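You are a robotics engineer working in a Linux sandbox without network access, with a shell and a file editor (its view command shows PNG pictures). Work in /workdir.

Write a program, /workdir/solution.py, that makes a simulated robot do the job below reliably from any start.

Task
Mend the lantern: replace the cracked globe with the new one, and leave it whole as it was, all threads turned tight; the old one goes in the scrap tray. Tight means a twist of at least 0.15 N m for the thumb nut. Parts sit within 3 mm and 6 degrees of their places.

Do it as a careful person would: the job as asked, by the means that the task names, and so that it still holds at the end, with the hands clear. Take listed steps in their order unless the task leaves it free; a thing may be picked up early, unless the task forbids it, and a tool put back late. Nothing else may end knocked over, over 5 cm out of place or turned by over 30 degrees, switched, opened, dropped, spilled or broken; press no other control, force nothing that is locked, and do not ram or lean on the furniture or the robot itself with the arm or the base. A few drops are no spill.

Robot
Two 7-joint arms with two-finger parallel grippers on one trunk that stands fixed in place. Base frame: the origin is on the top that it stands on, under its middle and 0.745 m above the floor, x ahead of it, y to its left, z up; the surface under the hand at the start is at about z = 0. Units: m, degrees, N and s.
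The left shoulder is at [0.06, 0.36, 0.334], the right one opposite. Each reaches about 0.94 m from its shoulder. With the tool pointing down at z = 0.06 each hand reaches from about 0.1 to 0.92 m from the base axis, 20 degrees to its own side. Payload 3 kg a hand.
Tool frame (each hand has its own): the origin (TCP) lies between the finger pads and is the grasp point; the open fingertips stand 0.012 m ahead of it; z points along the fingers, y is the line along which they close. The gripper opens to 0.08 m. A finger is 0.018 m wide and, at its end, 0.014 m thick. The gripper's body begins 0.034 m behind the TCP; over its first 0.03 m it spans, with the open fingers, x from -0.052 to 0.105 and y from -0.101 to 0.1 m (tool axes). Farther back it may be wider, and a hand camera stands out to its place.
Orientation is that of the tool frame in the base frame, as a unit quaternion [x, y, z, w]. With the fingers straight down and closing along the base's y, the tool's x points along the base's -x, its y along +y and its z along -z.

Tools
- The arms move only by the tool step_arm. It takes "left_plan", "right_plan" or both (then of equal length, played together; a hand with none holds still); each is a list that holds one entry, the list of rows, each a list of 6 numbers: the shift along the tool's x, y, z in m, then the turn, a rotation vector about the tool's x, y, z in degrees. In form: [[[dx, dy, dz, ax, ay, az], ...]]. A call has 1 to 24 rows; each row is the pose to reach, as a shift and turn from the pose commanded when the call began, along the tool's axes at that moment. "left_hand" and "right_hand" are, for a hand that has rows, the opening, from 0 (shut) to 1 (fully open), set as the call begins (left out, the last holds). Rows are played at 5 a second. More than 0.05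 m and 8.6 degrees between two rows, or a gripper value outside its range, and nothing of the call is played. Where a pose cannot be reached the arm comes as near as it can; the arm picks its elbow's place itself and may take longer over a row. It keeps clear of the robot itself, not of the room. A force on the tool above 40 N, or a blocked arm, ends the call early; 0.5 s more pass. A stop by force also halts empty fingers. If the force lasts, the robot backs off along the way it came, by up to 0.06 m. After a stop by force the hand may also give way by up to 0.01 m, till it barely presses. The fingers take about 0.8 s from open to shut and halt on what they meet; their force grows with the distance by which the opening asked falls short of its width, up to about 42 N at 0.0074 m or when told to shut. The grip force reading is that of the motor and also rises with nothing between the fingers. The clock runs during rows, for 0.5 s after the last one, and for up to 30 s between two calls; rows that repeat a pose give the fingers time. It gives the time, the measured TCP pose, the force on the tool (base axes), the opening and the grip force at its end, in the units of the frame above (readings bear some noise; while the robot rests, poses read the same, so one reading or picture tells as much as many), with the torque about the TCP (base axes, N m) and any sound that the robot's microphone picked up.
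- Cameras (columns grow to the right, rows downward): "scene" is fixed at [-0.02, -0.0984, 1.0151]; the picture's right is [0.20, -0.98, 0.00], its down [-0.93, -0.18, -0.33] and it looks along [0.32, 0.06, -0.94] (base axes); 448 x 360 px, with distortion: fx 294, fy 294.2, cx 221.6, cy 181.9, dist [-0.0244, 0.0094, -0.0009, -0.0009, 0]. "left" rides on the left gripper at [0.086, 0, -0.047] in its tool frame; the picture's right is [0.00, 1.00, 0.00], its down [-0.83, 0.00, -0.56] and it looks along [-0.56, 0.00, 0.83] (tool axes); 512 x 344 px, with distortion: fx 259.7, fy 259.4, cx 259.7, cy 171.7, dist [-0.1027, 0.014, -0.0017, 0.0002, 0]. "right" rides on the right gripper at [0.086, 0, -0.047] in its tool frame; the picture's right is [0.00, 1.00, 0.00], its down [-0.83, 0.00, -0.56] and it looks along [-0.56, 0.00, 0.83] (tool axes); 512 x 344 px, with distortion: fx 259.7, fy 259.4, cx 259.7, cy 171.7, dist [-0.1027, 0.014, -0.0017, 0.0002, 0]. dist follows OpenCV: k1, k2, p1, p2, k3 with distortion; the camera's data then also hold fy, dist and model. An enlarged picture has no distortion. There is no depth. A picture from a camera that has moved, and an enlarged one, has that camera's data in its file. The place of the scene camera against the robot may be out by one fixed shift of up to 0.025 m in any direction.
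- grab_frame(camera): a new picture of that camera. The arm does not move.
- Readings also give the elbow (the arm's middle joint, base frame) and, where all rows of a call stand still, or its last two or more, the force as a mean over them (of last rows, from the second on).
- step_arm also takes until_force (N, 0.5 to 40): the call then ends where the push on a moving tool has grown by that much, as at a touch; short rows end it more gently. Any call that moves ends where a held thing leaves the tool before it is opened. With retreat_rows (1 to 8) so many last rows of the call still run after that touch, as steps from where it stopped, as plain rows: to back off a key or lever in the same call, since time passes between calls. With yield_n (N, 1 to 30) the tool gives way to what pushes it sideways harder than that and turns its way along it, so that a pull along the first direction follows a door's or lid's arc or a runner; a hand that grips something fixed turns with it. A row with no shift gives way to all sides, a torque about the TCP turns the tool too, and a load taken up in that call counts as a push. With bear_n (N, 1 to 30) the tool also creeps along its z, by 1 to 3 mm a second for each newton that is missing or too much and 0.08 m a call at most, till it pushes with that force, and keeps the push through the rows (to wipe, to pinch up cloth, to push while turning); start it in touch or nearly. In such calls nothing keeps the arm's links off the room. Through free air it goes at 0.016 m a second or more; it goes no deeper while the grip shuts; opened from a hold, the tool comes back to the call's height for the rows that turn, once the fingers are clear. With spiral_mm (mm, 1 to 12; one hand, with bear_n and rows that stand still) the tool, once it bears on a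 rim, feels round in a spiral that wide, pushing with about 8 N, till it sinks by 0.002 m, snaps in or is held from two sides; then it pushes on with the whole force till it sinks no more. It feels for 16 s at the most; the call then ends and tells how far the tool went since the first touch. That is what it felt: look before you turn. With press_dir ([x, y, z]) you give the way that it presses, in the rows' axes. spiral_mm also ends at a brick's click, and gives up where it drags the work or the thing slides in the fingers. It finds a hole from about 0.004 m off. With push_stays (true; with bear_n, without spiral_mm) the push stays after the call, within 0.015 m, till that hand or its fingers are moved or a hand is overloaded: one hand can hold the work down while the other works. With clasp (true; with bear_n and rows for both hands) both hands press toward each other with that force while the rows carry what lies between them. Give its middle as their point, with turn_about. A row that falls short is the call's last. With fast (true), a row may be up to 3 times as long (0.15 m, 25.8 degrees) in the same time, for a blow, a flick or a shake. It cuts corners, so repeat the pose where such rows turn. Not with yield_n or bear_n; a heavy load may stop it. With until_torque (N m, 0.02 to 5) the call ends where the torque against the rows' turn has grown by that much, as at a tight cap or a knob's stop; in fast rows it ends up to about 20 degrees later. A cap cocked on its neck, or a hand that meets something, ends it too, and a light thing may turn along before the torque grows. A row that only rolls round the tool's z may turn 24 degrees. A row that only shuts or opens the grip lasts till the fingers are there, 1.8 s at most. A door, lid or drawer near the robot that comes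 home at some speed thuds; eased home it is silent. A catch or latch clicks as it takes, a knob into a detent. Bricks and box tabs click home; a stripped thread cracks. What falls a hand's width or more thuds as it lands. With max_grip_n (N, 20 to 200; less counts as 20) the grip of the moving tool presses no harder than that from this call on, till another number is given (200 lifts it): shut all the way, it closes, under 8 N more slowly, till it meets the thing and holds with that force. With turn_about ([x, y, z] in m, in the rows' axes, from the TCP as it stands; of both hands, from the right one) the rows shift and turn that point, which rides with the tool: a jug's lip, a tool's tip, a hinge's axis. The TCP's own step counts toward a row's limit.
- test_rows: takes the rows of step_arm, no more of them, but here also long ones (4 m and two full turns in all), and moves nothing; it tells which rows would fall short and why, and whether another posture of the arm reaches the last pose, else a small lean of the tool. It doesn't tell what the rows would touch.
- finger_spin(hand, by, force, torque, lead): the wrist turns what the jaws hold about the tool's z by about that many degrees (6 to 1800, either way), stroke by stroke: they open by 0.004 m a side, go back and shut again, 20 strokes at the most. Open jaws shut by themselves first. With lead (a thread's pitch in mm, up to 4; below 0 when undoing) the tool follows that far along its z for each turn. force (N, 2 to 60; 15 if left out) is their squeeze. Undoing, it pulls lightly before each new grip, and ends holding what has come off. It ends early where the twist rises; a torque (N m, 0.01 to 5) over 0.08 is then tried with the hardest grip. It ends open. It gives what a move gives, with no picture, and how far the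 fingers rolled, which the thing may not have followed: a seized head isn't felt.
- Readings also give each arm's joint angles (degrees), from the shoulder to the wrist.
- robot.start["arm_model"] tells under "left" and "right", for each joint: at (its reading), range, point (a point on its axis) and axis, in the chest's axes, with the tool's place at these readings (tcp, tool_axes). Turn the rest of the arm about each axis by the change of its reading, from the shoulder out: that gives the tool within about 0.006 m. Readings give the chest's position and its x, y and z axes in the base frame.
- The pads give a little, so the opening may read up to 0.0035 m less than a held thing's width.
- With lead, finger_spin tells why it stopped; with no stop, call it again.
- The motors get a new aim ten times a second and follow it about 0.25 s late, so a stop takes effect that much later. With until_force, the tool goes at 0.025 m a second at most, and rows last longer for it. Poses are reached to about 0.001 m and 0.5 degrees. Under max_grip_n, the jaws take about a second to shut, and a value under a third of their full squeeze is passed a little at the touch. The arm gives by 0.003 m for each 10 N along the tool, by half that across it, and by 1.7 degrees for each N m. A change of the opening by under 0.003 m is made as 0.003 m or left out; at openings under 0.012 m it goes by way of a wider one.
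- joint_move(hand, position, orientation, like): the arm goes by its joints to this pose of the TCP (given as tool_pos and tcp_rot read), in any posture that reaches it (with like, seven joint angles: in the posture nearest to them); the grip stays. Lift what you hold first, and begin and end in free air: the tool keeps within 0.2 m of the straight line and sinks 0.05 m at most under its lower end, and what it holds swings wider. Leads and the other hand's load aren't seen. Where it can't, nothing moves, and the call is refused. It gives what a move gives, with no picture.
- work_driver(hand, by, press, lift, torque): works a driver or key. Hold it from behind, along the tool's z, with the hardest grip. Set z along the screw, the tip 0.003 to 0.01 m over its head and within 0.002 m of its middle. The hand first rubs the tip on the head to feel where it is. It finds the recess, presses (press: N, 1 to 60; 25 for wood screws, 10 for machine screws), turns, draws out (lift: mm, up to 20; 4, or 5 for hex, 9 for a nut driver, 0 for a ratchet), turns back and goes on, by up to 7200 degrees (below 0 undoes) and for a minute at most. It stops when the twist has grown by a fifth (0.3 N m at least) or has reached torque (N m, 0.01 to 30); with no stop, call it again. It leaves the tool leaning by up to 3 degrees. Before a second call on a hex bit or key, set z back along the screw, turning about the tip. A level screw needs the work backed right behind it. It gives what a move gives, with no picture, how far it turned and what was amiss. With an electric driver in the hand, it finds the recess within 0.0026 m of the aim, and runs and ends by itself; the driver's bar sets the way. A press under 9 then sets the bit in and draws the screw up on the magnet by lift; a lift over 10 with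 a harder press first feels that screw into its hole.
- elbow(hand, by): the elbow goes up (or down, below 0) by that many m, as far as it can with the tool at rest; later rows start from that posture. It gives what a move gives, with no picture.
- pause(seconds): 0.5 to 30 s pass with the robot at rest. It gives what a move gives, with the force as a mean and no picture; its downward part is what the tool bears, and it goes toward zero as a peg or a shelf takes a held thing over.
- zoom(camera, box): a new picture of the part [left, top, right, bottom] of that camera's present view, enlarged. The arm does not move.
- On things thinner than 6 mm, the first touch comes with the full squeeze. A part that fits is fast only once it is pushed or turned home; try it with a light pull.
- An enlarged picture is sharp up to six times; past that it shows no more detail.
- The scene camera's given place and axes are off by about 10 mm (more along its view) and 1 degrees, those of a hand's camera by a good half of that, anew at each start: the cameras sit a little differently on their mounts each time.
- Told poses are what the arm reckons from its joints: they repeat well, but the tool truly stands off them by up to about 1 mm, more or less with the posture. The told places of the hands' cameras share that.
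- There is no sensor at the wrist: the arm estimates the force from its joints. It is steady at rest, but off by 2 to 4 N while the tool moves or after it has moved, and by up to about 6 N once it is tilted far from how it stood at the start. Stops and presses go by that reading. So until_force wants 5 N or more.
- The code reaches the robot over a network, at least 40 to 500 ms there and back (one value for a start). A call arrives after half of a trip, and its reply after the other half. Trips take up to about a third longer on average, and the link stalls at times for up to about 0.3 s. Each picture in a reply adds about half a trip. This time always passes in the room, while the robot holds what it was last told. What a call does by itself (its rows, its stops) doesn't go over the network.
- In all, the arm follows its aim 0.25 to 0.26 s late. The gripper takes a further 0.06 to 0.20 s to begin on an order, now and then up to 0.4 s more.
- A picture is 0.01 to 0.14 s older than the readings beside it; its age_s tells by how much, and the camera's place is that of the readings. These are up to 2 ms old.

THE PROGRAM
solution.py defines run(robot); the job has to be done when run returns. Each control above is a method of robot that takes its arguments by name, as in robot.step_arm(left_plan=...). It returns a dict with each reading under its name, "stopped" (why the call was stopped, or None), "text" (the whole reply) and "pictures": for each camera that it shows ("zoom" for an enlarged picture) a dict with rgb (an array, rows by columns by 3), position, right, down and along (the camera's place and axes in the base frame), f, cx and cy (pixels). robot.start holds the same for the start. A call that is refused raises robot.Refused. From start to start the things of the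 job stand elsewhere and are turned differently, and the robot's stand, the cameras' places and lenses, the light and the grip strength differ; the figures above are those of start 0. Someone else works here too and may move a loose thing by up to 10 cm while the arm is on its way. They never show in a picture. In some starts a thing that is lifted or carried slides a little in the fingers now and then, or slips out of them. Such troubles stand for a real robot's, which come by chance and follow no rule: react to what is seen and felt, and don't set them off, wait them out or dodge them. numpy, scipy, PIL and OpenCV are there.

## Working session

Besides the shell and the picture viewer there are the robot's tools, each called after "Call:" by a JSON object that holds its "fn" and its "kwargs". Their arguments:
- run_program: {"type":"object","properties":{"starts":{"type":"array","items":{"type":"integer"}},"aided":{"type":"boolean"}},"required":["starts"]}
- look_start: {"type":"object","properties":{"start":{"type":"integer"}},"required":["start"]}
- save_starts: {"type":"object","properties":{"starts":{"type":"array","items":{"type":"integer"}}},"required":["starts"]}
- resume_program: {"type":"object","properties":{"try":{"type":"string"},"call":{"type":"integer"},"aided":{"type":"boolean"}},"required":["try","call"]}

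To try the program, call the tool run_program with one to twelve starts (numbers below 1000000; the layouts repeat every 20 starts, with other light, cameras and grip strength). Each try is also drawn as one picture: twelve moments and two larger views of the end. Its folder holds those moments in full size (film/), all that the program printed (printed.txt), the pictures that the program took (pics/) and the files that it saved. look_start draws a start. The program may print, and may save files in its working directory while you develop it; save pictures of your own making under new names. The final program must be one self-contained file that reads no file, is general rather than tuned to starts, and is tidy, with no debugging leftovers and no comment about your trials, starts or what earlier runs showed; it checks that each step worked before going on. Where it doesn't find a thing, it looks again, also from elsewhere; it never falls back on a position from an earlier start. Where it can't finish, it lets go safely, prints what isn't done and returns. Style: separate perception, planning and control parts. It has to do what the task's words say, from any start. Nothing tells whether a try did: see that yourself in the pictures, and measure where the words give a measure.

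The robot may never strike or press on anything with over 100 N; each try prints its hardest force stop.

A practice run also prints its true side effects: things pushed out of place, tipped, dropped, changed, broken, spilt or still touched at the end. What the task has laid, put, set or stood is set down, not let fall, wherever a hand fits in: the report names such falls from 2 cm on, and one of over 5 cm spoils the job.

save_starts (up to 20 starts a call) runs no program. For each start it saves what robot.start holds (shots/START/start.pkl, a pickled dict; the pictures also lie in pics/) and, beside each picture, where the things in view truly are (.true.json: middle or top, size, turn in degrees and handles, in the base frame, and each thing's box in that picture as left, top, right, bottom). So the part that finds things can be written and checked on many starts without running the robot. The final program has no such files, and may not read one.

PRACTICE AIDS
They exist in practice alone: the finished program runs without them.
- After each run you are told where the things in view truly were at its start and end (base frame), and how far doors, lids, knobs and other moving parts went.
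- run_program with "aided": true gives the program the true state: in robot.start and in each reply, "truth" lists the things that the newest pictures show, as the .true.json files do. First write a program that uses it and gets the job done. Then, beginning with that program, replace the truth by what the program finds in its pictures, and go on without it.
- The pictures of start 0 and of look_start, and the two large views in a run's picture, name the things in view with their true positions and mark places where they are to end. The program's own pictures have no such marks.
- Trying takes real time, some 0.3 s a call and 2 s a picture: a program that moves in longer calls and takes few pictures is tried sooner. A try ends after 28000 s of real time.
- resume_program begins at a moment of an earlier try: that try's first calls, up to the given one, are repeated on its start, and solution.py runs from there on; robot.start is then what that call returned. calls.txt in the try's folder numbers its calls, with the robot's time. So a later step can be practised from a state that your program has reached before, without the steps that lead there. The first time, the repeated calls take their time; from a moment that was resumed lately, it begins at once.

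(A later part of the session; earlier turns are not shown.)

View /workdir/my/t42.png

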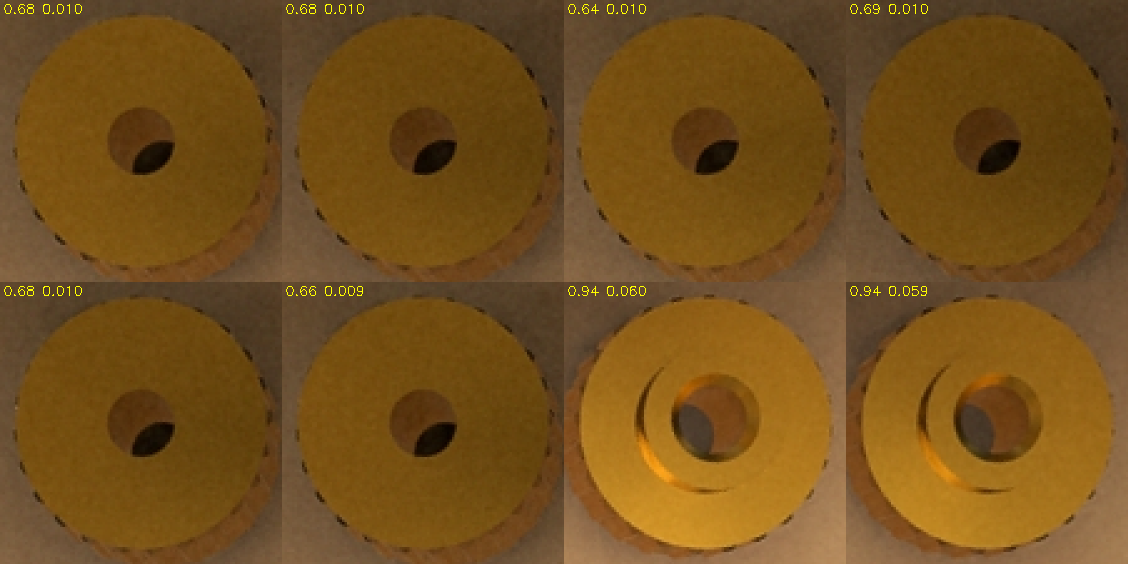

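```bash
cd /workdir && ls && wc -l src/*.py && cat final.sh build.sh
```

```text
__pycache__
build.sh
candidate_039.py
dev
final.sh
mont.py
montage.py
my
pics
proven_028.py
proven_039.py
runs
shots
solution.py
src
src_old
src_v1
src_v2
src_v3
src_v4
start0
  114 src/00_head.py
  286 src/10_view.py
   83 src/12_shapes.py
  160 src/15_find.py
  157 src/20_plan.py
  215 src/30_arm.py
  749 src/40_job.py
 1764 total
#!/bin/bash
# final.sh: tidy build without debug hooks
python3 - <<'P'
import glob,re
parts=[''.join(l for l in open(f) if not l.rstrip().endswith('# DEBUG')).strip('\n') for f in sorted(glob.glob('src/*.py'))]
open('solution.py','w').write('\n\n\n'.join(parts)+'\n')
P
python3 -m py_compile solution.py && python3 dev/lint.py solution.py; grep -n "DBG\|debug\|log(\"\|show(\|truth\|open(" solution.py; wc -l solution.py; awk 'length>135' solution.py | wc -l
#!/bin/bash
# build.sh [extra files]: development build with debug hooks
cat src/*.py dev/debug.py "$@" > solution.py && python3 -m py_compile solution.py && echo built
```

```bash
cd /workdir && cat src/00_head.py src/12_shapes.py
```

```text
"""Change the globe of a lantern with two arms and their hand cameras.

Parts: measures of the things, perception, planning, control, and the job itself.
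Lengths are in metres and angles in degrees, in the robot's base frame.
"""
import itertools
import math
from typing import NamedTuple

import cv2
import numpy as np
from scipy import ndimage
from scipy.optimize import least_squares
from scipy.spatial.transform import Rotation

# ======================================================================================
# Measures of the things
# ======================================================================================

POSTS = (0.048, -0.048)             # where the two posts stand, along the lantern's x axis
TANK_RADIUS, TANK_TOP, STUD_TOP = 0.06, 0.052, 0.141
NUT_RADIUS, NUT_BORE, NUT_WHEEL, NUT_HEIGHT = 0.01253, 0.00325, 0.010, 0.014
NUT_TOP = 0.146                     # top of a tight nut
THREAD_PITCH, THREAD_LENGTH = 0.001, 0.006
TIGHT = 0.15                        # N m
DOME_RADIUS, KNOB_RADIUS, HOOD_HEIGHT, HOOD_TOP = 0.034, 0.0109, 0.041, 0.163
GLOBE_RADIUS, GLOBE_BORE, GLOBE_HEIGHT, GLOBE_TOP = 0.028, 0.0246, 0.075, 0.127
SCRAP_SIZE, SCRAP_RIM, TRAY_FLOOR = np.array([0.17, 0.15]), 0.03, 0.004
STAND_TOP, STAND_LEAN = 0.265, 0.3  # of the leaflet's stand, whose face leans away from the robot

# A finger as blocks between cross sections: (tool z, half width, span outward from the pad).
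FINGER_PARTS = [[(0.013, 0.010, (-0.0005, 0.011)), (-0.009, 0.011, (-0.0005, 0.017))],
                [(-0.007, 0.011, (0.003, 0.017)), (-0.034, 0.012, (0.008, 0.028))]]

FINGERTIP, PALM = 0.012, 0.034      # ahead of the TCP and behind it

UP = np.array([0.0, 0.0, 1.0])


class Trouble(Exception):
    """A step did not work."""


class Slip(Trouble):
    """A part has left the fingers."""


def at(xy, z):
    return np.array([xy[0], xy[1], z], float)


def heading(angle):
    return np.array([math.cos(math.radians(angle)), math.sin(math.radians(angle))])


def bearing(vector):
    return math.degrees(math.atan2(vector[1], vector[0]))


def length(vector):
    return float(np.linalg.norm(vector))


def limited(vector, most):
    return vector * min(1.0, most / (length(vector) + 1e-12))


def wrap(angle, period=360.0):
    return (angle + period / 2) % period - period / 2


def rotation(vector):
    return Rotation.from_rotvec(vector, degrees=True).as_matrix()


def tool_axes(yaw, pitch=0.0):
    """Fingers down. At yaw 0 the camera rides on the -x side; pitch swings the fingers to that side."""
    return rotation([0, 0, yaw]) @ np.diag([-1.0, 1.0, -1.0]) @ rotation([0, pitch, 0])


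class Pose(NamedTuple):
    position: np.ndarray
    axes: np.ndarray

    def __matmul__(self, other):
        return Pose(self.carry(other.position), self.axes @ other.axes)

    def carry(self, points):
        return self.position + np.asarray(points) @ self.axes.T

    def inverse(self):
        return Pose(-self.position @ self.axes, self.axes.T)

    def changed(self, change, frame):
        """Shifted along the axes of a frame, and turned about them."""
        return Pose(self.position + frame @ change[:3], rotation(frame @ change[3:]) @ self.axes)

    @property
    def yaw(self):
        return bearing(self.axes[:, 0])

    @property
    def tilt(self):
        return math.degrees(math.acos(min(1.0, self.axes[2, 2])))


def upright(position, yaw=0.0):
    return Pose(np.array(position, float), rotation([0, 0, yaw]))


def circle(centre, radius):
    return centre + radius * np.array([at(heading(angle), 0) for angle in range(0, 360, 15)])




# A part's shape has its origin in the middle of its top, the base's in the middle of its foot.
NUT_FACE = Shape(rings=[(0, 0, NUT_RADIUS), (0, 0, NUT_BORE)], spacing=0.00065)
NUT_SHAPE = Shape(rings=NUT_FACE.rings + [(0, -NUT_WHEEL, NUT_RADIUS)],
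                  bodies=[(0, [(-NUT_WHEEL, NUT_RADIUS), (0, NUT_RADIUS)])], spacing=0.00065)
GLOBE_SHAPE = Shape(rings=[(0, 0, GLOBE_BORE), (0, -0.001, GLOBE_RADIUS), (0, 0.001 - GLOBE_HEIGHT, GLOBE_RADIUS)],
                    bodies=[(0, [(0.001 - GLOBE_HEIGHT, GLOBE_RADIUS), (-0.001, GLOBE_RADIUS)])], spacing=0.0015)
HOOD_SHAPE = Shape(
    rings=[(x, z, 0.011, outward - 130, outward + 130) for x, outward in zip(POSTS, (0, 180)) for z in (-0.031, -0.036)]
    + [(x, -0.031, 0.0036) for x in POSTS] + [(0, -0.036, DOME_RADIUS, first, first + 140) for first in (20, 200)]
    + [(0, -0.002, KNOB_RADIUS), (0, 0, 0.009)],
    bodies=[(0, [(0.0203 * math.sin(angle) - 0.036, DOME_RADIUS * math.cos(angle)) for angle in np.linspace(0, 1.2, 9)]),
            (0, [(-0.017, KNOB_RADIUS), (-0.002, KNOB_RADIUS), (0, 0.009)])]
    + [(x, [(-0.036, 0.011), (-0.031, 0.011)]) for x in POSTS],
    lines=[((x * 0.034, y, -0.031), (x * 0.04, y, -0.031)) for x in (-1, 1) for y in (-0.0089, 0.0089)])
BASE_SHAPE = Shape(
    rings=[(0, 0.0592, 0.033), (0, 0.0592, 0.0303), (0, 0.0473, 0.0595)]
    + [(x, z, radius) for x in POSTS for z, radius in ((0.127, 0.0059), (STUD_TOP, 0.002))],
    bodies=[(x, [(low, radius), (high, radius)]) for x in POSTS for low, high, radius in ((0.056, 0.127, 0.0059), (0.127, 0.1385, 0.003))])


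class Kind(NamedTuple):
    """What parts of one kind share."""
    shape: Shape
    height: float
    radius: float       # of its footprint
    width: float        # between the fingers that hold it
    grip: float         # TCP over its top when it is held
    opening: float
    squeeze: float      # N
    hover: float        # over its place on the lantern while it is lined up
    round: bool


NUT = Kind(NUT_SHAPE, NUT_HEIGHT, NUT_RADIUS, 0.024, 0.001, 0.036, 200, 0.016, True)
HOOD = Kind(HOOD_SHAPE, HOOD_HEIGHT, 0.059, 0.021, -0.003, 0.04, 200, 0.03, False)
GLOBE = Kind(GLOBE_SHAPE, GLOBE_HEIGHT, GLOBE_RADIUS, 0.056, -0.011, 0.074, 20, 0.02, True)


class Part:
    """A part of the lantern, with what is known of it."""

    def __init__(self, name, kind, material, x, top):
        self.name, self.kind, self.shape, self.material = name, kind, kind.shape, material
        self.seat = np.array([x, 0, top])   # its top's place on the lantern
        self.rise = 0.0                     # of a nut, up its thread
        self.twist = 0.0                    # the most that a nut has taken while it was tightened
        self.pose = None                    # where it stands while it is loose
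        self.in_hand = None                 # its pose in the tool's frame while it is held
        self.yaw = None                     # of the tool that set it down

    def count(self, turn):
        """Follows a nut up its thread by some degrees."""
        self.rise = float(np.clip(self.rise + THREAD_PITCH * turn / 360, 0, THREAD_LENGTH))

    def hull(self, pose, margin=0.003):
        """Points round all of it."""
        return pose.carry(np.concatenate([circle(-UP * z, self.kind.radius + margin) for z in (-0.002, self.kind.height + 0.002)]))


class Lantern:
    """The base, with the parts that are on it."""

    name = "lantern"

    def __init__(self, parts):
        self.pose, self.parts = None, list(parts)

    def place(self, part):
        return self.pose @ upright(part.seat + UP * part.rise)

    def model(self, kinds=(NUT,)):
        """The base as one shape with the parts of some kinds; and the other parts, which have play, as covers."""
        rings, bodies, covers = list(BASE_SHAPE.rings), list(BASE_SHAPE.profiles), []
        for part in self.parts:
            x, _, top = part.seat + UP * part.rise
            if part.kind in kinds:
                rings += [(x + aside, top + z, *rest) for aside, z, *rest in part.shape.rings]
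                bodies += [(x + aside, [(top + z, radius) for z, radius in profile]) for aside, profile in part.shape.profiles]
            else:
                covers.append((part.shape, upright(part.seat)))
        return Shape(rings, bodies), covers
```

```bash
cd /workdir && cat src/40_job.py
```

```text
# ======================================================================================
# The job
# ======================================================================================

SPIN_GRIP = 0.0055          # TCP over a nut's top while it is turned
SPIN_OPENING = 0.032
TWIST_STEP = 6.0            # between two looks while a nut is tightened
FINGER_TIGHT = 0.38         # N m, about the most that the fingers can give
HEIGHT_DOUBT = 0.0008       # by so much the camera may misjudge a part's height; a nut's counted turns are finer
STILL_FAST = 6.2            # N, a pull that no free part needs, and that is less than the lantern's weight


class Bench:
    """Looking at, fetching and setting down the things on the table."""

    def __init__(self, robot):
        self.arms = [Arm(robot, name) for name in ("left", "right")]
        self.nuts = [Part("thumb nut", NUT, "brass", x, NUT_TOP) for x in POSTS]
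        self.hood = Part("hood", HOOD, "paint", 0, HOOD_TOP)
        self.old = Part("cracked globe", GLOBE, "brass", 0, GLOBE_TOP)
        self.new = Part("new globe", GLOBE, "white", 0, GLOBE_TOP)
        self.parts = self.nuts + [self.hood, self.old, self.new]
        self.lantern = Lantern(self.nuts + [self.hood, self.old])
        self.arm = self.table = self.scrap = self.idle_turn = self.trouble = None
        self.surveys = 0
        self.failed = []        # (xy, yaw) at which a part could not be taken or set down

    # ---- arms ----

    @property
    def other_arm(self):
        return next(arm for arm in self.arms if arm is not self.arm)

    def use(self, arm, work):
        """Makes an arm the working one, and turns the other's shoulder narrow side on to the work."""
        idle = next(one for one in self.arms if one is not arm)
        turn = float(np.clip(10 - idle.side * idle.azimuth(np.asarray(work)), 10, 55))
        if not self.arm:
            for one in self.arms:
                one.rise(0.39)
        elif arm is not self.arm:
            self.withdraw()
        if arm is not self.arm or (abs(turn - self.idle_turn) > 10 and length(work[:2] - idle.shoulder) < 0.33):
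            idle.posture([turn, -15, -turn - 55, 110, 0, 75, -45])
            self.idle_turn = turn
        if arm is not self.arm:
            arm.posture([5, -30, 0, 125, 0, 115, 0])
            self.arm = arm
        if arm.wood is None:
            arm.wood = table_colour([arm.look()])
        if self.lantern.pose and not arm.mount.proven:
            self.search_lantern()

    def withdraw(self):
        position = np.array([0.32, 0.08 * self.arm.side, 0.4])
        self.arm.travel(position, nearest_yaw(self.arm, position, self.arm.yaw), height=self.clear_height())

    def arm_for(self, places):
        """The arm that suits some places best; the working one unless it is cramped."""
        return max(self.arms, key=lambda arm: min(reach_margin(arm, places), 0.025) + 0.005 * (arm is self.arm))

    def clear_height(self):
        """The TCP height at which the hand, with what it holds, passes over everything."""
        return max(CLEAR, (HOOD_TOP if self.hood in self.lantern.parts else STUD_TOP) + 0.022 + self.arm.hang)

    def obstacles(self, but):
        loose = [part for part in self.parts if part.pose is not None and part is not but]
        found = [Obstacle(part.pose.position[:2], part.kind.radius, part.pose.position[2]) for part in loose]
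        for x, radius, top in [(0, TANK_RADIUS, TANK_TOP), (0, DOME_RADIUS, HOOD_TOP)] + [(x, NUT_RADIUS, HOOD_TOP) for x in POSTS]:
            found.append(Obstacle(self.lantern.pose.carry([x, 0, 0])[:2], radius, top))
        if self.old.pose is None and but is not self.old and self.scrap is not None:
            found.append(Obstacle(self.scrap[0], 0.04, GLOBE_HEIGHT + TRAY_FLOOR))
        return found

    # ---- looking ----

    def look_round(self):
        """Surveys the whole table, each time from other places."""
        arm, views = self.arm, []
        ahead, aside, yaw = ((0.35, 0.0, 0), (0.36, -0.05, 15), (0.38, 0.04, -15))[self.surveys % 3]
        self.surveys += 1
        across = sorted((0.33, 0.06, -0.2), key=lambda y: abs(arm.side * y - arm.aim[1]))
        for y in sorted(across, reverse=across[0] > 0):
            arm.travel(np.array([ahead, arm.side * (y + aside), 0.45]), arm.side * yaw, 30, height=self.clear_height())
            DBG["tag"] = "survey"  # DEBUG
            views.append(arm.look())
            if arm.held:
                views[-1].block(arm.held.hull(arm.pose @ arm.held.in_hand))
        arm.wood = table_colour(views)
        survey = Survey(views, arm.wood)
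        self.table, self.scrap = Table(survey), survey.scrap_tray() or self.scrap
        for one in self.arms:
            one.table = self.table
        return survey

    def hover(self, point, yaws, above, back=0.02, pitch=0.0):
        """Goes to look at a point, with the first of the yaws that is in reach. Returns whether one was."""
        arm = self.arm
        for yaw in yaws:
            position = viewpoint(arm, point, yaw, above, back)
            room = self.table.stand_gap(hand_points(position, yaw, pitch))
            if room > 0.004 and arm.reaches(arm.route(position, yaw, pitch, self.clear_height())):
                arm.travel(position, yaw, pitch, self.clear_height())
                return True
        return False

    def calibrate(self, sighting, guess):
        """Learns how the camera sits on the hand from more views of the lantern. Returns the lantern's pose, or None."""
        arm, sightings = self.arm, [sighting]
        guess, misfit = arm.mount.learn(sightings, guess)
        yaw = usable_yaws(arm, guess.position, guess.yaw + 90, 180, 55)[0]
        side = 1 if yaw < arm.yaw else -1
        for turn, pitch in ((50, 0), (0, 15), (-50, 0), (-25, 0), (0, 0), (25, 0)):
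            if len(sightings) < 4 and self.hover(at(guess.position, NUT_TOP), [yaw + side * turn], 0.056, 0.01 + 0.003 * pitch, pitch):
                DBG["tag"] = "calibrate"  # DEBUG
                view = arm.look(guess.carry(np.concatenate([circle(point, 0.015) for point in sighting.points[::10]])))
                found = sight(view, sighting.shape, guess, 0.015, 0.005, 3, 1.0, sighting.covers)
                if found.good:
                    sightings.append(found)
                    guess, misfit = arm.mount.learn(sightings, guess)
                log("calibrate", round(found.support, 2), arm.mount.error, guess.position, guess.yaw, misfit)  # DEBUG
        arm.mount.proven = len(sightings) > 2 and misfit < 0.0007
        return guess if arm.mount.proven else None

    def see_lantern(self, view, reach, turn, sure=False):
        """Updates the lantern's pose from a view. Returns whether it was found; with sure, only by a fit beyond doubt."""
        lantern, part = self.lantern, self.arm.held
        shape, covers = lantern.model()
        if part:
            covers.append((part.shape, lantern.pose.inverse() @ view.carrier @ part.in_hand))
        guess = upright(at(lantern.pose.position, 0), lantern.pose.yaw)
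        found = sight(view, shape, guess, reach, 0.0, turn, covers=covers)
        debug_sight("lantern", found, self.arm)  # DEBUG
        if not found.good or (sure and found.support < 0.68):
            return False
        lantern.pose = upright(found.position, found.pose.yaw)
        return True

    def inspect_lantern(self, xy):
        """Looks for the lantern near xy, whichever way it is turned. Returns whether it was found."""
        arm, lantern = self.arm, self.lantern
        if not self.hover(at(xy, NUT_TOP), usable_yaws(arm, xy), 0.14):
            return False
        DBG["tag"] = "find"  # DEBUG
        view, (shape, covers), yaw = arm.look(), lantern.model(), lantern.pose.yaw if lantern.pose else 0.0
        rise, lean = (0.0, 0.15) if arm.mount.proven else (0.015, 1.5)
        ends_differ = sum(nut in lantern.parts for nut in self.nuts) == 1
        found = max((sight(view, shape, upright(at(xy, 0), yaw + turn), 0.03, rise, 90, lean, covers)
                     for turn in (0, 180)[:1 + ends_differ]), key=lambda sighting: sighting.support)
        debug_sight("lantern?", found, arm)  # DEBUG
        pose = upright(at(found.position, 0), found.pose.yaw) if found.good else None
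        if pose and not arm.mount.proven:
            pose = self.calibrate(found, pose)
        lantern.pose = pose or lantern.pose
        return pose is not None

    def search_lantern(self):
        """Looks for the lantern where it last was, and then all over the table."""
        if self.lantern.pose and self.inspect_lantern(self.lantern.pose.position[:2]):
            return
        if not any(self.inspect_lantern(xy) for xy in self.look_round().lanterns()):
            raise Trouble("the lantern was not found")

    def overlook_lantern(self, turn, yaw=None, sure=False):
        """A close look at the lantern, which may have swung round a post by turn. Returns whether it was found."""
        arm, pose = self.arm, self.lantern.pose
        yaw = nearest_yaw(arm, pose.position, pose.yaw + 90, 180) if yaw is None else yaw
        above = self.clear_height() + 0.006 - NUT_TOP
        arm.travel(viewpoint(arm, at(pose.position, NUT_TOP), yaw, above), yaw, height=self.clear_height() - 0.015)
        DBG["tag"] = "overview"  # DEBUG
        return self.see_lantern(arm.look(), 0.008 + POSTS[0] * math.radians(turn), turn, sure)

    def find_lantern(self, turn=9.0, yaw=None):
        """Where it has swung far round a nut, that nut still fits its old pose; so with a nut on it the fit has to be sure."""
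        if not self.overlook_lantern(turn, yaw, any(nut in self.lantern.parts for nut in self.nuts)):
            self.search_lantern()
            if not self.overlook_lantern(4.0):
                raise Trouble("the lantern is not where it just was")

    def see_part(self, part, guess, reach, turn=4.0, rise=0.004, lean=0.15):
        """A close look at an upright part. Returns its pose, or None."""
        covers = []
        if length((guess.position - self.lantern.pose.position)[:2]) < TANK_RADIUS:
            covers = [(BASE_SHAPE, guess.inverse() @ self.lantern.pose)]
        DBG["tag"] = "part"  # DEBUG
        view = self.arm.look(part.hull(guess, reach + 0.003))
        found = sight(view, part.shape, guess, reach, rise, 0 if part.kind.round else turn, lean, covers)
        debug_sight(part.name, found, self.arm)  # DEBUG
        return upright(found.position, found.pose.yaw) if found.good and found.distinct else None

    def see_on_lantern(self, part):
        """Looks whether a part that was let go over its place is on the lantern. Returns its pose there, or None."""
        lantern = self.lantern
        seat = lantern.pose @ upright(part.seat)
        self.arm.travel(seat.position + UP * 0.055, self.work_yaw(part), height=seat.position[2] + 0.055)
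        pose = (self.see_part(part, lantern.place(part), 0.003)
                or self.see_part(part, seat @ upright(UP * 0.008), 0.008, 12, 0.009, 3.0))
        lantern.parts = [other for other in lantern.parts if other is not part] + [part] * bool(pose)
        if pose:
            part.pose, rise = None, max(pose.position[2] - seat.position[2], 0.0)
            part.rise = rise if abs(rise - part.rise) > 2 * HEIGHT_DOUBT else part.rise
        else:
            part.pose, part.yaw = upright(at(seat.position, part.kind.height)), None
        return pose

    def inspect_part(self, part, guess):
        """Looks for a loose part near a guess. Returns whether it was found."""
        xy = guess.position[:2]
        self.use(self.arm_for([xy]), xy)
        yaws = sorted(usable_yaws(self.arm, xy), key=lambda yaw: part.yaw is not None and abs(yaw - part.yaw))
        pose = self.hover(at(xy, CLEAR), yaws, 0, 0.01) and self.see_part(part, guess, 0.02, 90)
        if not pose or abs(pose.position[2] - part.kind.height - TRAY_FLOOR / 2) > 0.006:
            return False
        part.pose = pose
        return True

    def likely_places(self, part, survey):
        if part is self.new:
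            return survey.white_globes()
        radius = min(part.kind.radius, DOME_RADIUS)
        others = self.obstacles(part)
        places = [xy for xy in survey.blobs(part.material, 0.6 * part.kind.height, radius)
                  if all(length(xy - other.xy) > 0.8 * other.radius for other in others)]
        return sorted(places, key=lambda xy: length(xy - part.pose.position[:2]))

    def find_part(self, part):
        """Looks at a loose part from above; where it is not in its place, all over the table."""
        if part.pose is not None and self.inspect_part(part, part.pose):
            return
        for xy in self.likely_places(part, self.look_round()):
            if self.inspect_part(part, upright(at(xy, part.kind.height), part.pose.yaw if part.pose else 0.0)):
                return
        raise Trouble(f"the {part.name} was not found")

    def see_held(self, view):
        """Updates how the held part sits in the fingers."""
        part = self.arm.held
        found = sight_held(view, part)
        debug_sight("held " + part.name, found, self.arm, view.carrier.inverse() @ found.pose)  # DEBUG
        if not found.good:
            raise Trouble(f"the {part.name} is not as it was in the fingers")
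        part.in_hand = view.carrier.inverse() @ found.pose
        return found.pose

    # ---- picking up and setting down ----

    def gets_to(self, position, yaw, pitch=0.0, swing=0.0):
        """Whether the tool gets down to a pose and can swing there."""
        arm, height = self.arm, self.clear_height()
        goals = arm.route(at(position, height), yaw, pitch, height)
        goals += [arm.goal(at(position, z), yaw, pitch) for z in np.linspace(height, position[2], 15)]
        return arm.reaches(goals + [arm.goal(position - UP * 0.006, yaw + turn, pitch) for turn in (-swing, swing)])

    def work_yaw(self, part, swing=0.0):
        """The yaw for a part's place on the lantern: the fingers close along the posts' line on the hood, else across it."""
        top = self.lantern.place(part).position
        for yaw in usable_yaws(self.arm, top, self.lantern.pose.yaw + 90 * (part is self.hood), 180, swing + 10):
            if self.gets_to(grip_position(part.kind, top), yaw, 0.0, swing):
                return yaw
        raise Trouble(f"the place of the {part.name} is out of reach")

    def loose_grip(self, part):
        """The yaw and pitch at which to take a loose part, or None. Grips that it can be fitted with come first."""
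        arm, kind, pose = self.arm, part.kind, part.pose
        yaws, ranked = usable_yaws(arm, pose.position, 0.0 if kind.round else pose.yaw + 90), []
        for pitch in (0.0, -LEAN, LEAN):
            for cost, yaw in self.table.grips(arm, kind, pose.position, yaws, pitch, self.obstacles(part)):
                cost += 0.4 * bool(pitch) + abs(yaw - (arm.yaw if part.yaw is None else part.yaw)) / 1000
< truncated lines 271-455 >
...und.position - guess.position, 0), self.lantern.pose.yaw)
        miss = found.position[2] - NUT_TOP - nut.rise
        rise = miss + nut.rise  # DEBUG
        nut.rise += (miss - np.clip(miss, -HEIGHT_DOUBT, HEIGHT_DOUBT)) / 2
        log("nut", self.nuts.index(nut), round(found.support, 2), found.position, "rise", round(rise * 1000, 2), round(nut.rise * 1000, 2), "tool", np.round(self.arm.pose.inverse().carry(found.position) * 1000, 1), "yaw", round(self.arm.yaw), self.arm.force, self.arm.reply["clock"])  # DEBUG
        return found.position

    def face_nut(self, nut):
        """Readies an arm for work on a nut, and returns the yaw in the middle of its strokes."""
        if self.arm.held:
            self.park()
        for _ in range(2):
            place = self.lantern.place(nut).position
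            self.use(self.arm_for([place]), place)
            self.find_lantern()
            if self.arm is self.arm_for([self.lantern.place(nut).position]):
                break
        return self.work_yaw(nut, 48)

    def square(self, yaw):
        return yaw + wrap(self.lantern.pose.yaw - yaw, 180)

    def straddle(self, nut, yaw):
        """From above: brings the open fingers down on either side of a nut."""
        arm = self.arm
        top = self.lantern.place(nut).position
        arm.travel(top + UP * 0.035, yaw, height=top[2] + 0.035, opening=SPIN_OPENING, max_grip_n=NUT.squeeze)
        arm.lower(top + UP * SPIN_GRIP)

    def stroke(self, nut, top, turn, shift):
        """Grips a nut and turns it by some degrees, while the tool also makes a small shift."""
        arm = self.arm
        arm.centre_on(top + UP * SPIN_GRIP)
        before = arm.pose.position  # DEBUG
        arm.go(arm.goal(arm.aim + shift + UP * THREAD_PITCH * turn / 360, arm.yaw + turn), turn=23, wait=3, opening=0.0)
        log("      stroke", round(turn), "off", np.round((before - top) * 1000, 1), "shift", np.round(shift * 1000, 1), "moved", np.round((arm.pose.position - before) * 1000, 1), arm.force, arm.gap)  # DEBUG
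        if not arm.holds(nut):
            raise Trouble("the fingers do not turn the nut")
        nut.count(turn)

    def spin(self, nut, sense, goal, extra=0):
        """Turns a nut up (sense 1) or down (-1) till its rise has passed the goal, and then by some extra strokes."""
        middle, stalled = self.face_nut(nut), 0
        arm, home = self.arm, self.lantern.place(nut).position
        while stalled < 2:
            first, yaw, middle = nut.rise, self.lantern.pose.yaw, self.square(middle)
            self.straddle(nut, middle - sense * half_stroke(nut.rise))
            for count in range(9):
                last, top = self.lantern.place(nut).position, self.see_nut(nut, 0.004)
                if count and length((top - last)[:2]) > 0.003:          # the lantern may have swung round
                    break
                left = 360 * sense * (goal - nut.rise) / THREAD_PITCH
                if left < 15:
                    extra -= 1
                    if extra < 0:
                        return
                turn = sense * min(sense * (middle - arm.yaw) + half_stroke(nut.rise), left if sense < 0 else 180)
                if top[2] < NUT_TOP + THREAD_LENGTH - THREAD_PITCH / 2:
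                    shift = limited(0.2 * at(home - top, 0), 0.0006)    # keeps the lantern from walking off
                else:
                    shift = -0.0007 * UP * (sense < 0)                  # helps the thread to take
                self.stroke(nut, top, turn, shift)
                back = middle - sense * half_stroke(nut.rise) if count < 8 else arm.yaw
                arm.go(arm.goal(top + UP * (SPIN_GRIP + THREAD_PITCH * turn / 360), back), turn=23, wait=2, settle=1, opening=SPIN_OPENING)
                arm.trim()
            self.find_lantern(15.0, arm.yaw)
            if sense < 0 and nut.rise < 2 * HEIGHT_DOUBT and wrap(yaw - self.lantern.pose.yaw) > 10:
                nut.rise = 0.0                                          # it is on its seat
                return
            stalled += sense * (nut.rise - first) < 0.0008
        raise Trouble("a nut does not follow its thread")

    def turn_in(self, nut):
        """One stroke down the thread. A nut that has come back on its stud may lock if it is undone at once."""
        self.straddle(nut, self.face_nut(nut) + 30)
        self.stroke(nut, self.see_nut(nut, 0.004), -60, -0.0007 * UP)
        self.arm.grip(SPIN_OPENING)

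    def take_off_nut(self, nut):
        if nut in self.lantern.parts:
            if nut.rise > THREAD_LENGTH - THREAD_PITCH:
                self.turn_in(nut)
            self.spin(nut, 1, THREAD_LENGTH - 0.0003, extra=3)
        self.put_aside(nut)

    def turned_along(self):
        """While a nut is gripped: looks whether the lantern has left its yaw."""
        pose, (shape, covers) = self.lantern.pose, self.lantern.model((NUT, HOOD))
        DBG["tag"] = "along"  # DEBUG
        found = sight(self.arm.look(), shape, pose, 0.008, 0.0, 8.0, 0.7, covers)
        log("      along", round(found.support, 2), round(wrap(pose.yaw - found.pose.yaw), 1), round(found.pose.tilt, 1))  # DEBUG
        return found.support < 0.4 or wrap(pose.yaw - found.pose.yaw) > 3 or found.pose.tilt > 2

    def twist_step(self):
        self.arm.go(self.arm.goal(yaw=self.arm.yaw - TWIST_STEP), turn=TWIST_STEP)
        return self.arm.twist

    def firm_stroke(self, nut, middle):
        """Turns a nut down step by step, till it is hard to turn or the lantern turns along. Returns by how much.

        The hand bears on the nut, so that the lantern stands firm; the twist counts from what the same steps read in the air.
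        """
        arm, top = self.arm, self.lantern.place(nut).position
        arm.travel(top + UP * 0.035, middle + 30 + 4 * TWIST_STEP, height=top[2] + 0.035)
        idle = np.mean([self.twist_step() for _ in range(4)])
        self.straddle(nut, middle + 30)
        top = self.see_nut(nut, 0.004)
        arm.centre_on(top + UP * SPIN_GRIP)
        arm.grip(0.0)
        if not arm.holds(nut):
            raise Trouble("the fingers do not turn the nut")
        inward = limited(at(arm.shoulder - top[:2], 0), 0.0006) + limited(at(self.lantern.pose.position - top, 0), 0.0004)
        arm.go(arm.goal(arm.aim + inward - UP * 0.003), step=0.002)
        twists = [0.0]
        while arm.yaw > middle - 29:
            twists.append(self.twist_step() - idle)
            nut.count(-TWIST_STEP)
            nut.twist = max(nut.twist, np.mean(twists[-2:]))
            log("      firm", round(twists[-1], 2), "turned 0", arm.force, arm.pose.position, arm.gap); show(arm, "thumb nut", "lantern base")  # DEBUG
            if nut.twist > FINGER_TIGHT or self.turned_along():
                break
        arm.grip(SPIN_OPENING)
        log("release", "idle", round(idle, 2))  # DEBUG
        return middle + 30 - arm.yaw

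    def tighten(self, nut):
        """Tight is a twist well over the measure; or one over it, at which the lantern turns along or the fingers slip."""
        middle, left, swing = self.face_nut(nut), 360 * (nut.rise + 2 * HEIGHT_DOUBT) / THREAD_PITCH, 0.0
        while left > 0 and swing < 2.5 and nut.twist <= FINGER_TIGHT:
            before = self.lantern.pose.yaw
            left -= self.firm_stroke(nut, self.square(middle))
            self.find_lantern(15.0, self.arm.yaw)
            swing = wrap(before - self.lantern.pose.yaw)
            log("twist", swing, nut.twist, nut.rise); show(self.arm, "thumb nut", "lantern base")  # DEBUG
        if nut.rise > THREAD_PITCH / 2 or nut.twist < TIGHT:
            nut.twist = 0.0
            raise Trouble("a nut does not get tight")
        print(f"A nut is tight, at about {nut.twist:.2f} N m.")

    # ---- parts off and on ----

    def put_aside(self, part):
        if part in self.lantern.parts or self.arm.held is part:
            if self.arm.held is not part:
                self.fetch(part, self.lantern.place(part).position)
            self.park()
        else:
            self.find_part(part)

    def scrap_spots(self):
        """Places in the scrap tray, as (xy, yaw), the best first."""
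        arm, (middle, side) = self.arm, self.scrap
        spots = []
        for along, across in itertools.product((0, -0.03, 0.03), (0, -0.02, 0.02)):
            xy = middle + along * heading(side) + across * heading(side + 90)
            top = at(xy, TRAY_FLOOR + GLOBE_HEIGHT)
            ranked = self.table.grips(arm, GLOBE, top, usable_yaws(arm, xy), pitch_in_hand(self.old), self.obstacles(self.old))
            spots += [(cost + 2 * length(xy - middle) + 3 * crampedness(arm, xy), xy, yaw) for cost, yaw in ranked[:4]]
        return [spot[1:] for spot in sorted(spots, key=lambda spot: spot[0])]

    def scrapped(self):
        """Looks whether the cracked globe already stands in the scrap tray."""
        if self.old.pose is None or self.scrap is None:
            return False
        self.find_part(self.old)
        offset = upright(at(self.scrap[0], 0), self.scrap[1]).inverse().carry(self.old.pose.position)[:2]
        return bool(np.all(np.abs(offset) < SCRAP_SIZE / 2 - GLOBE_RADIUS))

    def scrap_old_globe(self):
        if self.scrapped():
            return
        if self.old not in self.lantern.parts:
            self.look_round()
        for _ in range(3):
            if self.scrap is not None:
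                self.fetch(self.old, self.scrap[0])
                self.use(self.arm, self.scrap[0])
                if self.set_down(self.scrap_spots(), TRAY_FLOOR, "grey"):
                    return
            self.look_round()
        raise Trouble("the scrap tray was not found")

    def line_up(self, part, yaw, above):
        """Brings the held part straight above its place on the lantern, with both in view. Returns the yaw."""
        arm = self.arm
        for count in range(4):
            if not part.kind.round:
                yaw += wrap(self.lantern.pose.yaw - yaw_in_hand(part) - yaw, 180)
            position, yaw, pitch = carrying_pose(part, self.lantern.place(part).position + UP * above, yaw)
            if count and length(position - arm.pose.position) < 0.002 and abs(pitch - arm.pitch) < 1.2 and abs(yaw - arm.yaw) < 1.2:
                arm.centre_on(position, yaw, pitch)
                return yaw
            if askew(part):
                break
            if arm.aim[2] > position[2] + 0.02:
                arm.travel(at(position, arm.aim[2]), yaw, pitch, step=0.03)
                arm.lower(position)
            arm.centre_on(position, yaw, pitch)
            DBG["tag"] = "lineup"  # DEBUG
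            view = arm.look()
            self.see_held(view)
            if not self.see_lantern(view, 0.003, 2.0):
                raise Trouble("the lantern is not where it just was")
        arm.rise(self.clear_height())
        self.park()
        raise Trouble(f"the {part.name} could not be lined up")

    def sits(self, part):
        """Looks whether a part that was set on the lantern is in its place."""
        place = self.lantern.pose.carry(part.seat + UP * THREAD_LENGTH * (part.kind is NUT))
        pose = self.see_on_lantern(part)
        return bool(pose) and length(pose.position - place) < 0.0022

    def fit(self, part):
        """Sets a part in its place on the lantern."""
        if part in self.lantern.parts and self.sits(part):
            return
        self.fetch(part, self.lantern.place(part).position)
        part.rise = THREAD_LENGTH * (part.kind is NUT)
        self.find_lantern()
        arm, yaw = self.arm, self.work_yaw(part)
        if part is self.hood:   # the same way round as it was, if the wrist can
            yaws = usable_yaws(arm, self.lantern.pose.position, self.lantern.pose.yaw - yaw_in_hand(part), 360)
            yaw = next((one for one in yaws if self.gets_to(self.lantern.place(part).position, one)), yaw)
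        if part.kind is GLOBE:
            yaw = self.line_up(part, yaw, STUD_TOP + 0.015 + GLOBE_HEIGHT - GLOBE_TOP)
        yaw = self.line_up(part, yaw, part.kind.hover)
        if part is self.hood:
            arm.lower(arm.aim - UP * 0.012)
        self.bring_down(self.lantern.place(part).position, yaw, (-0.002, 0.0015))
        self.let_go()
        self.lantern.parts.append(part)
        if not self.sits(part):
            raise Trouble(f"the {part.name} does not sit in its place")

    def put_on_nut(self, nut):
        if nut not in self.lantern.parts or nut.rise > THREAD_LENGTH - THREAD_PITCH / 2:
            self.fit(nut)
        self.spin(nut, -1, 0.0003)

    def leave(self):
        if self.arm.held:
            self.park()
        self.withdraw()

    def give_up(self):
        """With no place found for the held part: lowers it till it rests on what lies below, and lets it go."""
        if self.arm.held:
            self.arm.touch_down(self.arm.held.kind.height)
            self.let_go()
        self.arm.escape(CLEAR)

    def steps(self):
        first, second = self.nuts
        return [("find the lantern and the new globe", self.begin),
                ("take off the first nut", lambda: self.take_off_nut(first)),
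                ("take off the second nut", lambda: self.take_off_nut(second)),
                ("take off the hood", lambda: self.put_aside(self.hood)),
                ("put the cracked globe in the scrap tray", self.scrap_old_globe),
                ("put in the new globe", lambda: self.fit(self.new)),
                ("put on the hood", lambda: self.fit(self.hood)),
                ("screw on the first nut", lambda: self.put_on_nut(first)),
                ("screw on the second nut", lambda: self.put_on_nut(second)),
                ("tighten the second nut", lambda: self.tighten(second)),
                ("tighten the first nut", lambda: self.tighten(first)),
                ("take the hands away", self.leave)]


def attempt(job, robot, step, tries=6):
    """Runs a step till it works. Returns whether it did."""
    for _ in range(tries):
        try:
            if job.trouble and job.arm:
                job.recover()
            step()
            return True
        except (Trouble, robot.Refused, ValueError, cv2.error) as trouble:
            print(f"Trouble: {trouble}")
            log("TROUBLE", trouble, job.arm.reply["clock"], "" if isinstance(trouble, Trouble) else __import__("traceback").format_exc()); show(job.arm)  # DEBUG
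            job.trouble = trouble
    return False


def run(robot):
    job = Job(robot)
    job = debug_resume(robot) or job  # DEBUG
    steps = job.steps()
    for index, (name, step) in enumerate(steps):
        if debug_step(job, index, name): continue  # DEBUG
        if not attempt(job, robot, step):
            if job.arm and not attempt(job, robot, job.leave, 2):
                attempt(job, robot, job.give_up, 2)
            print("Not done: " + "; ".join(name for name, _ in steps[index:]))
            return
    print("The lantern is mended.")
```

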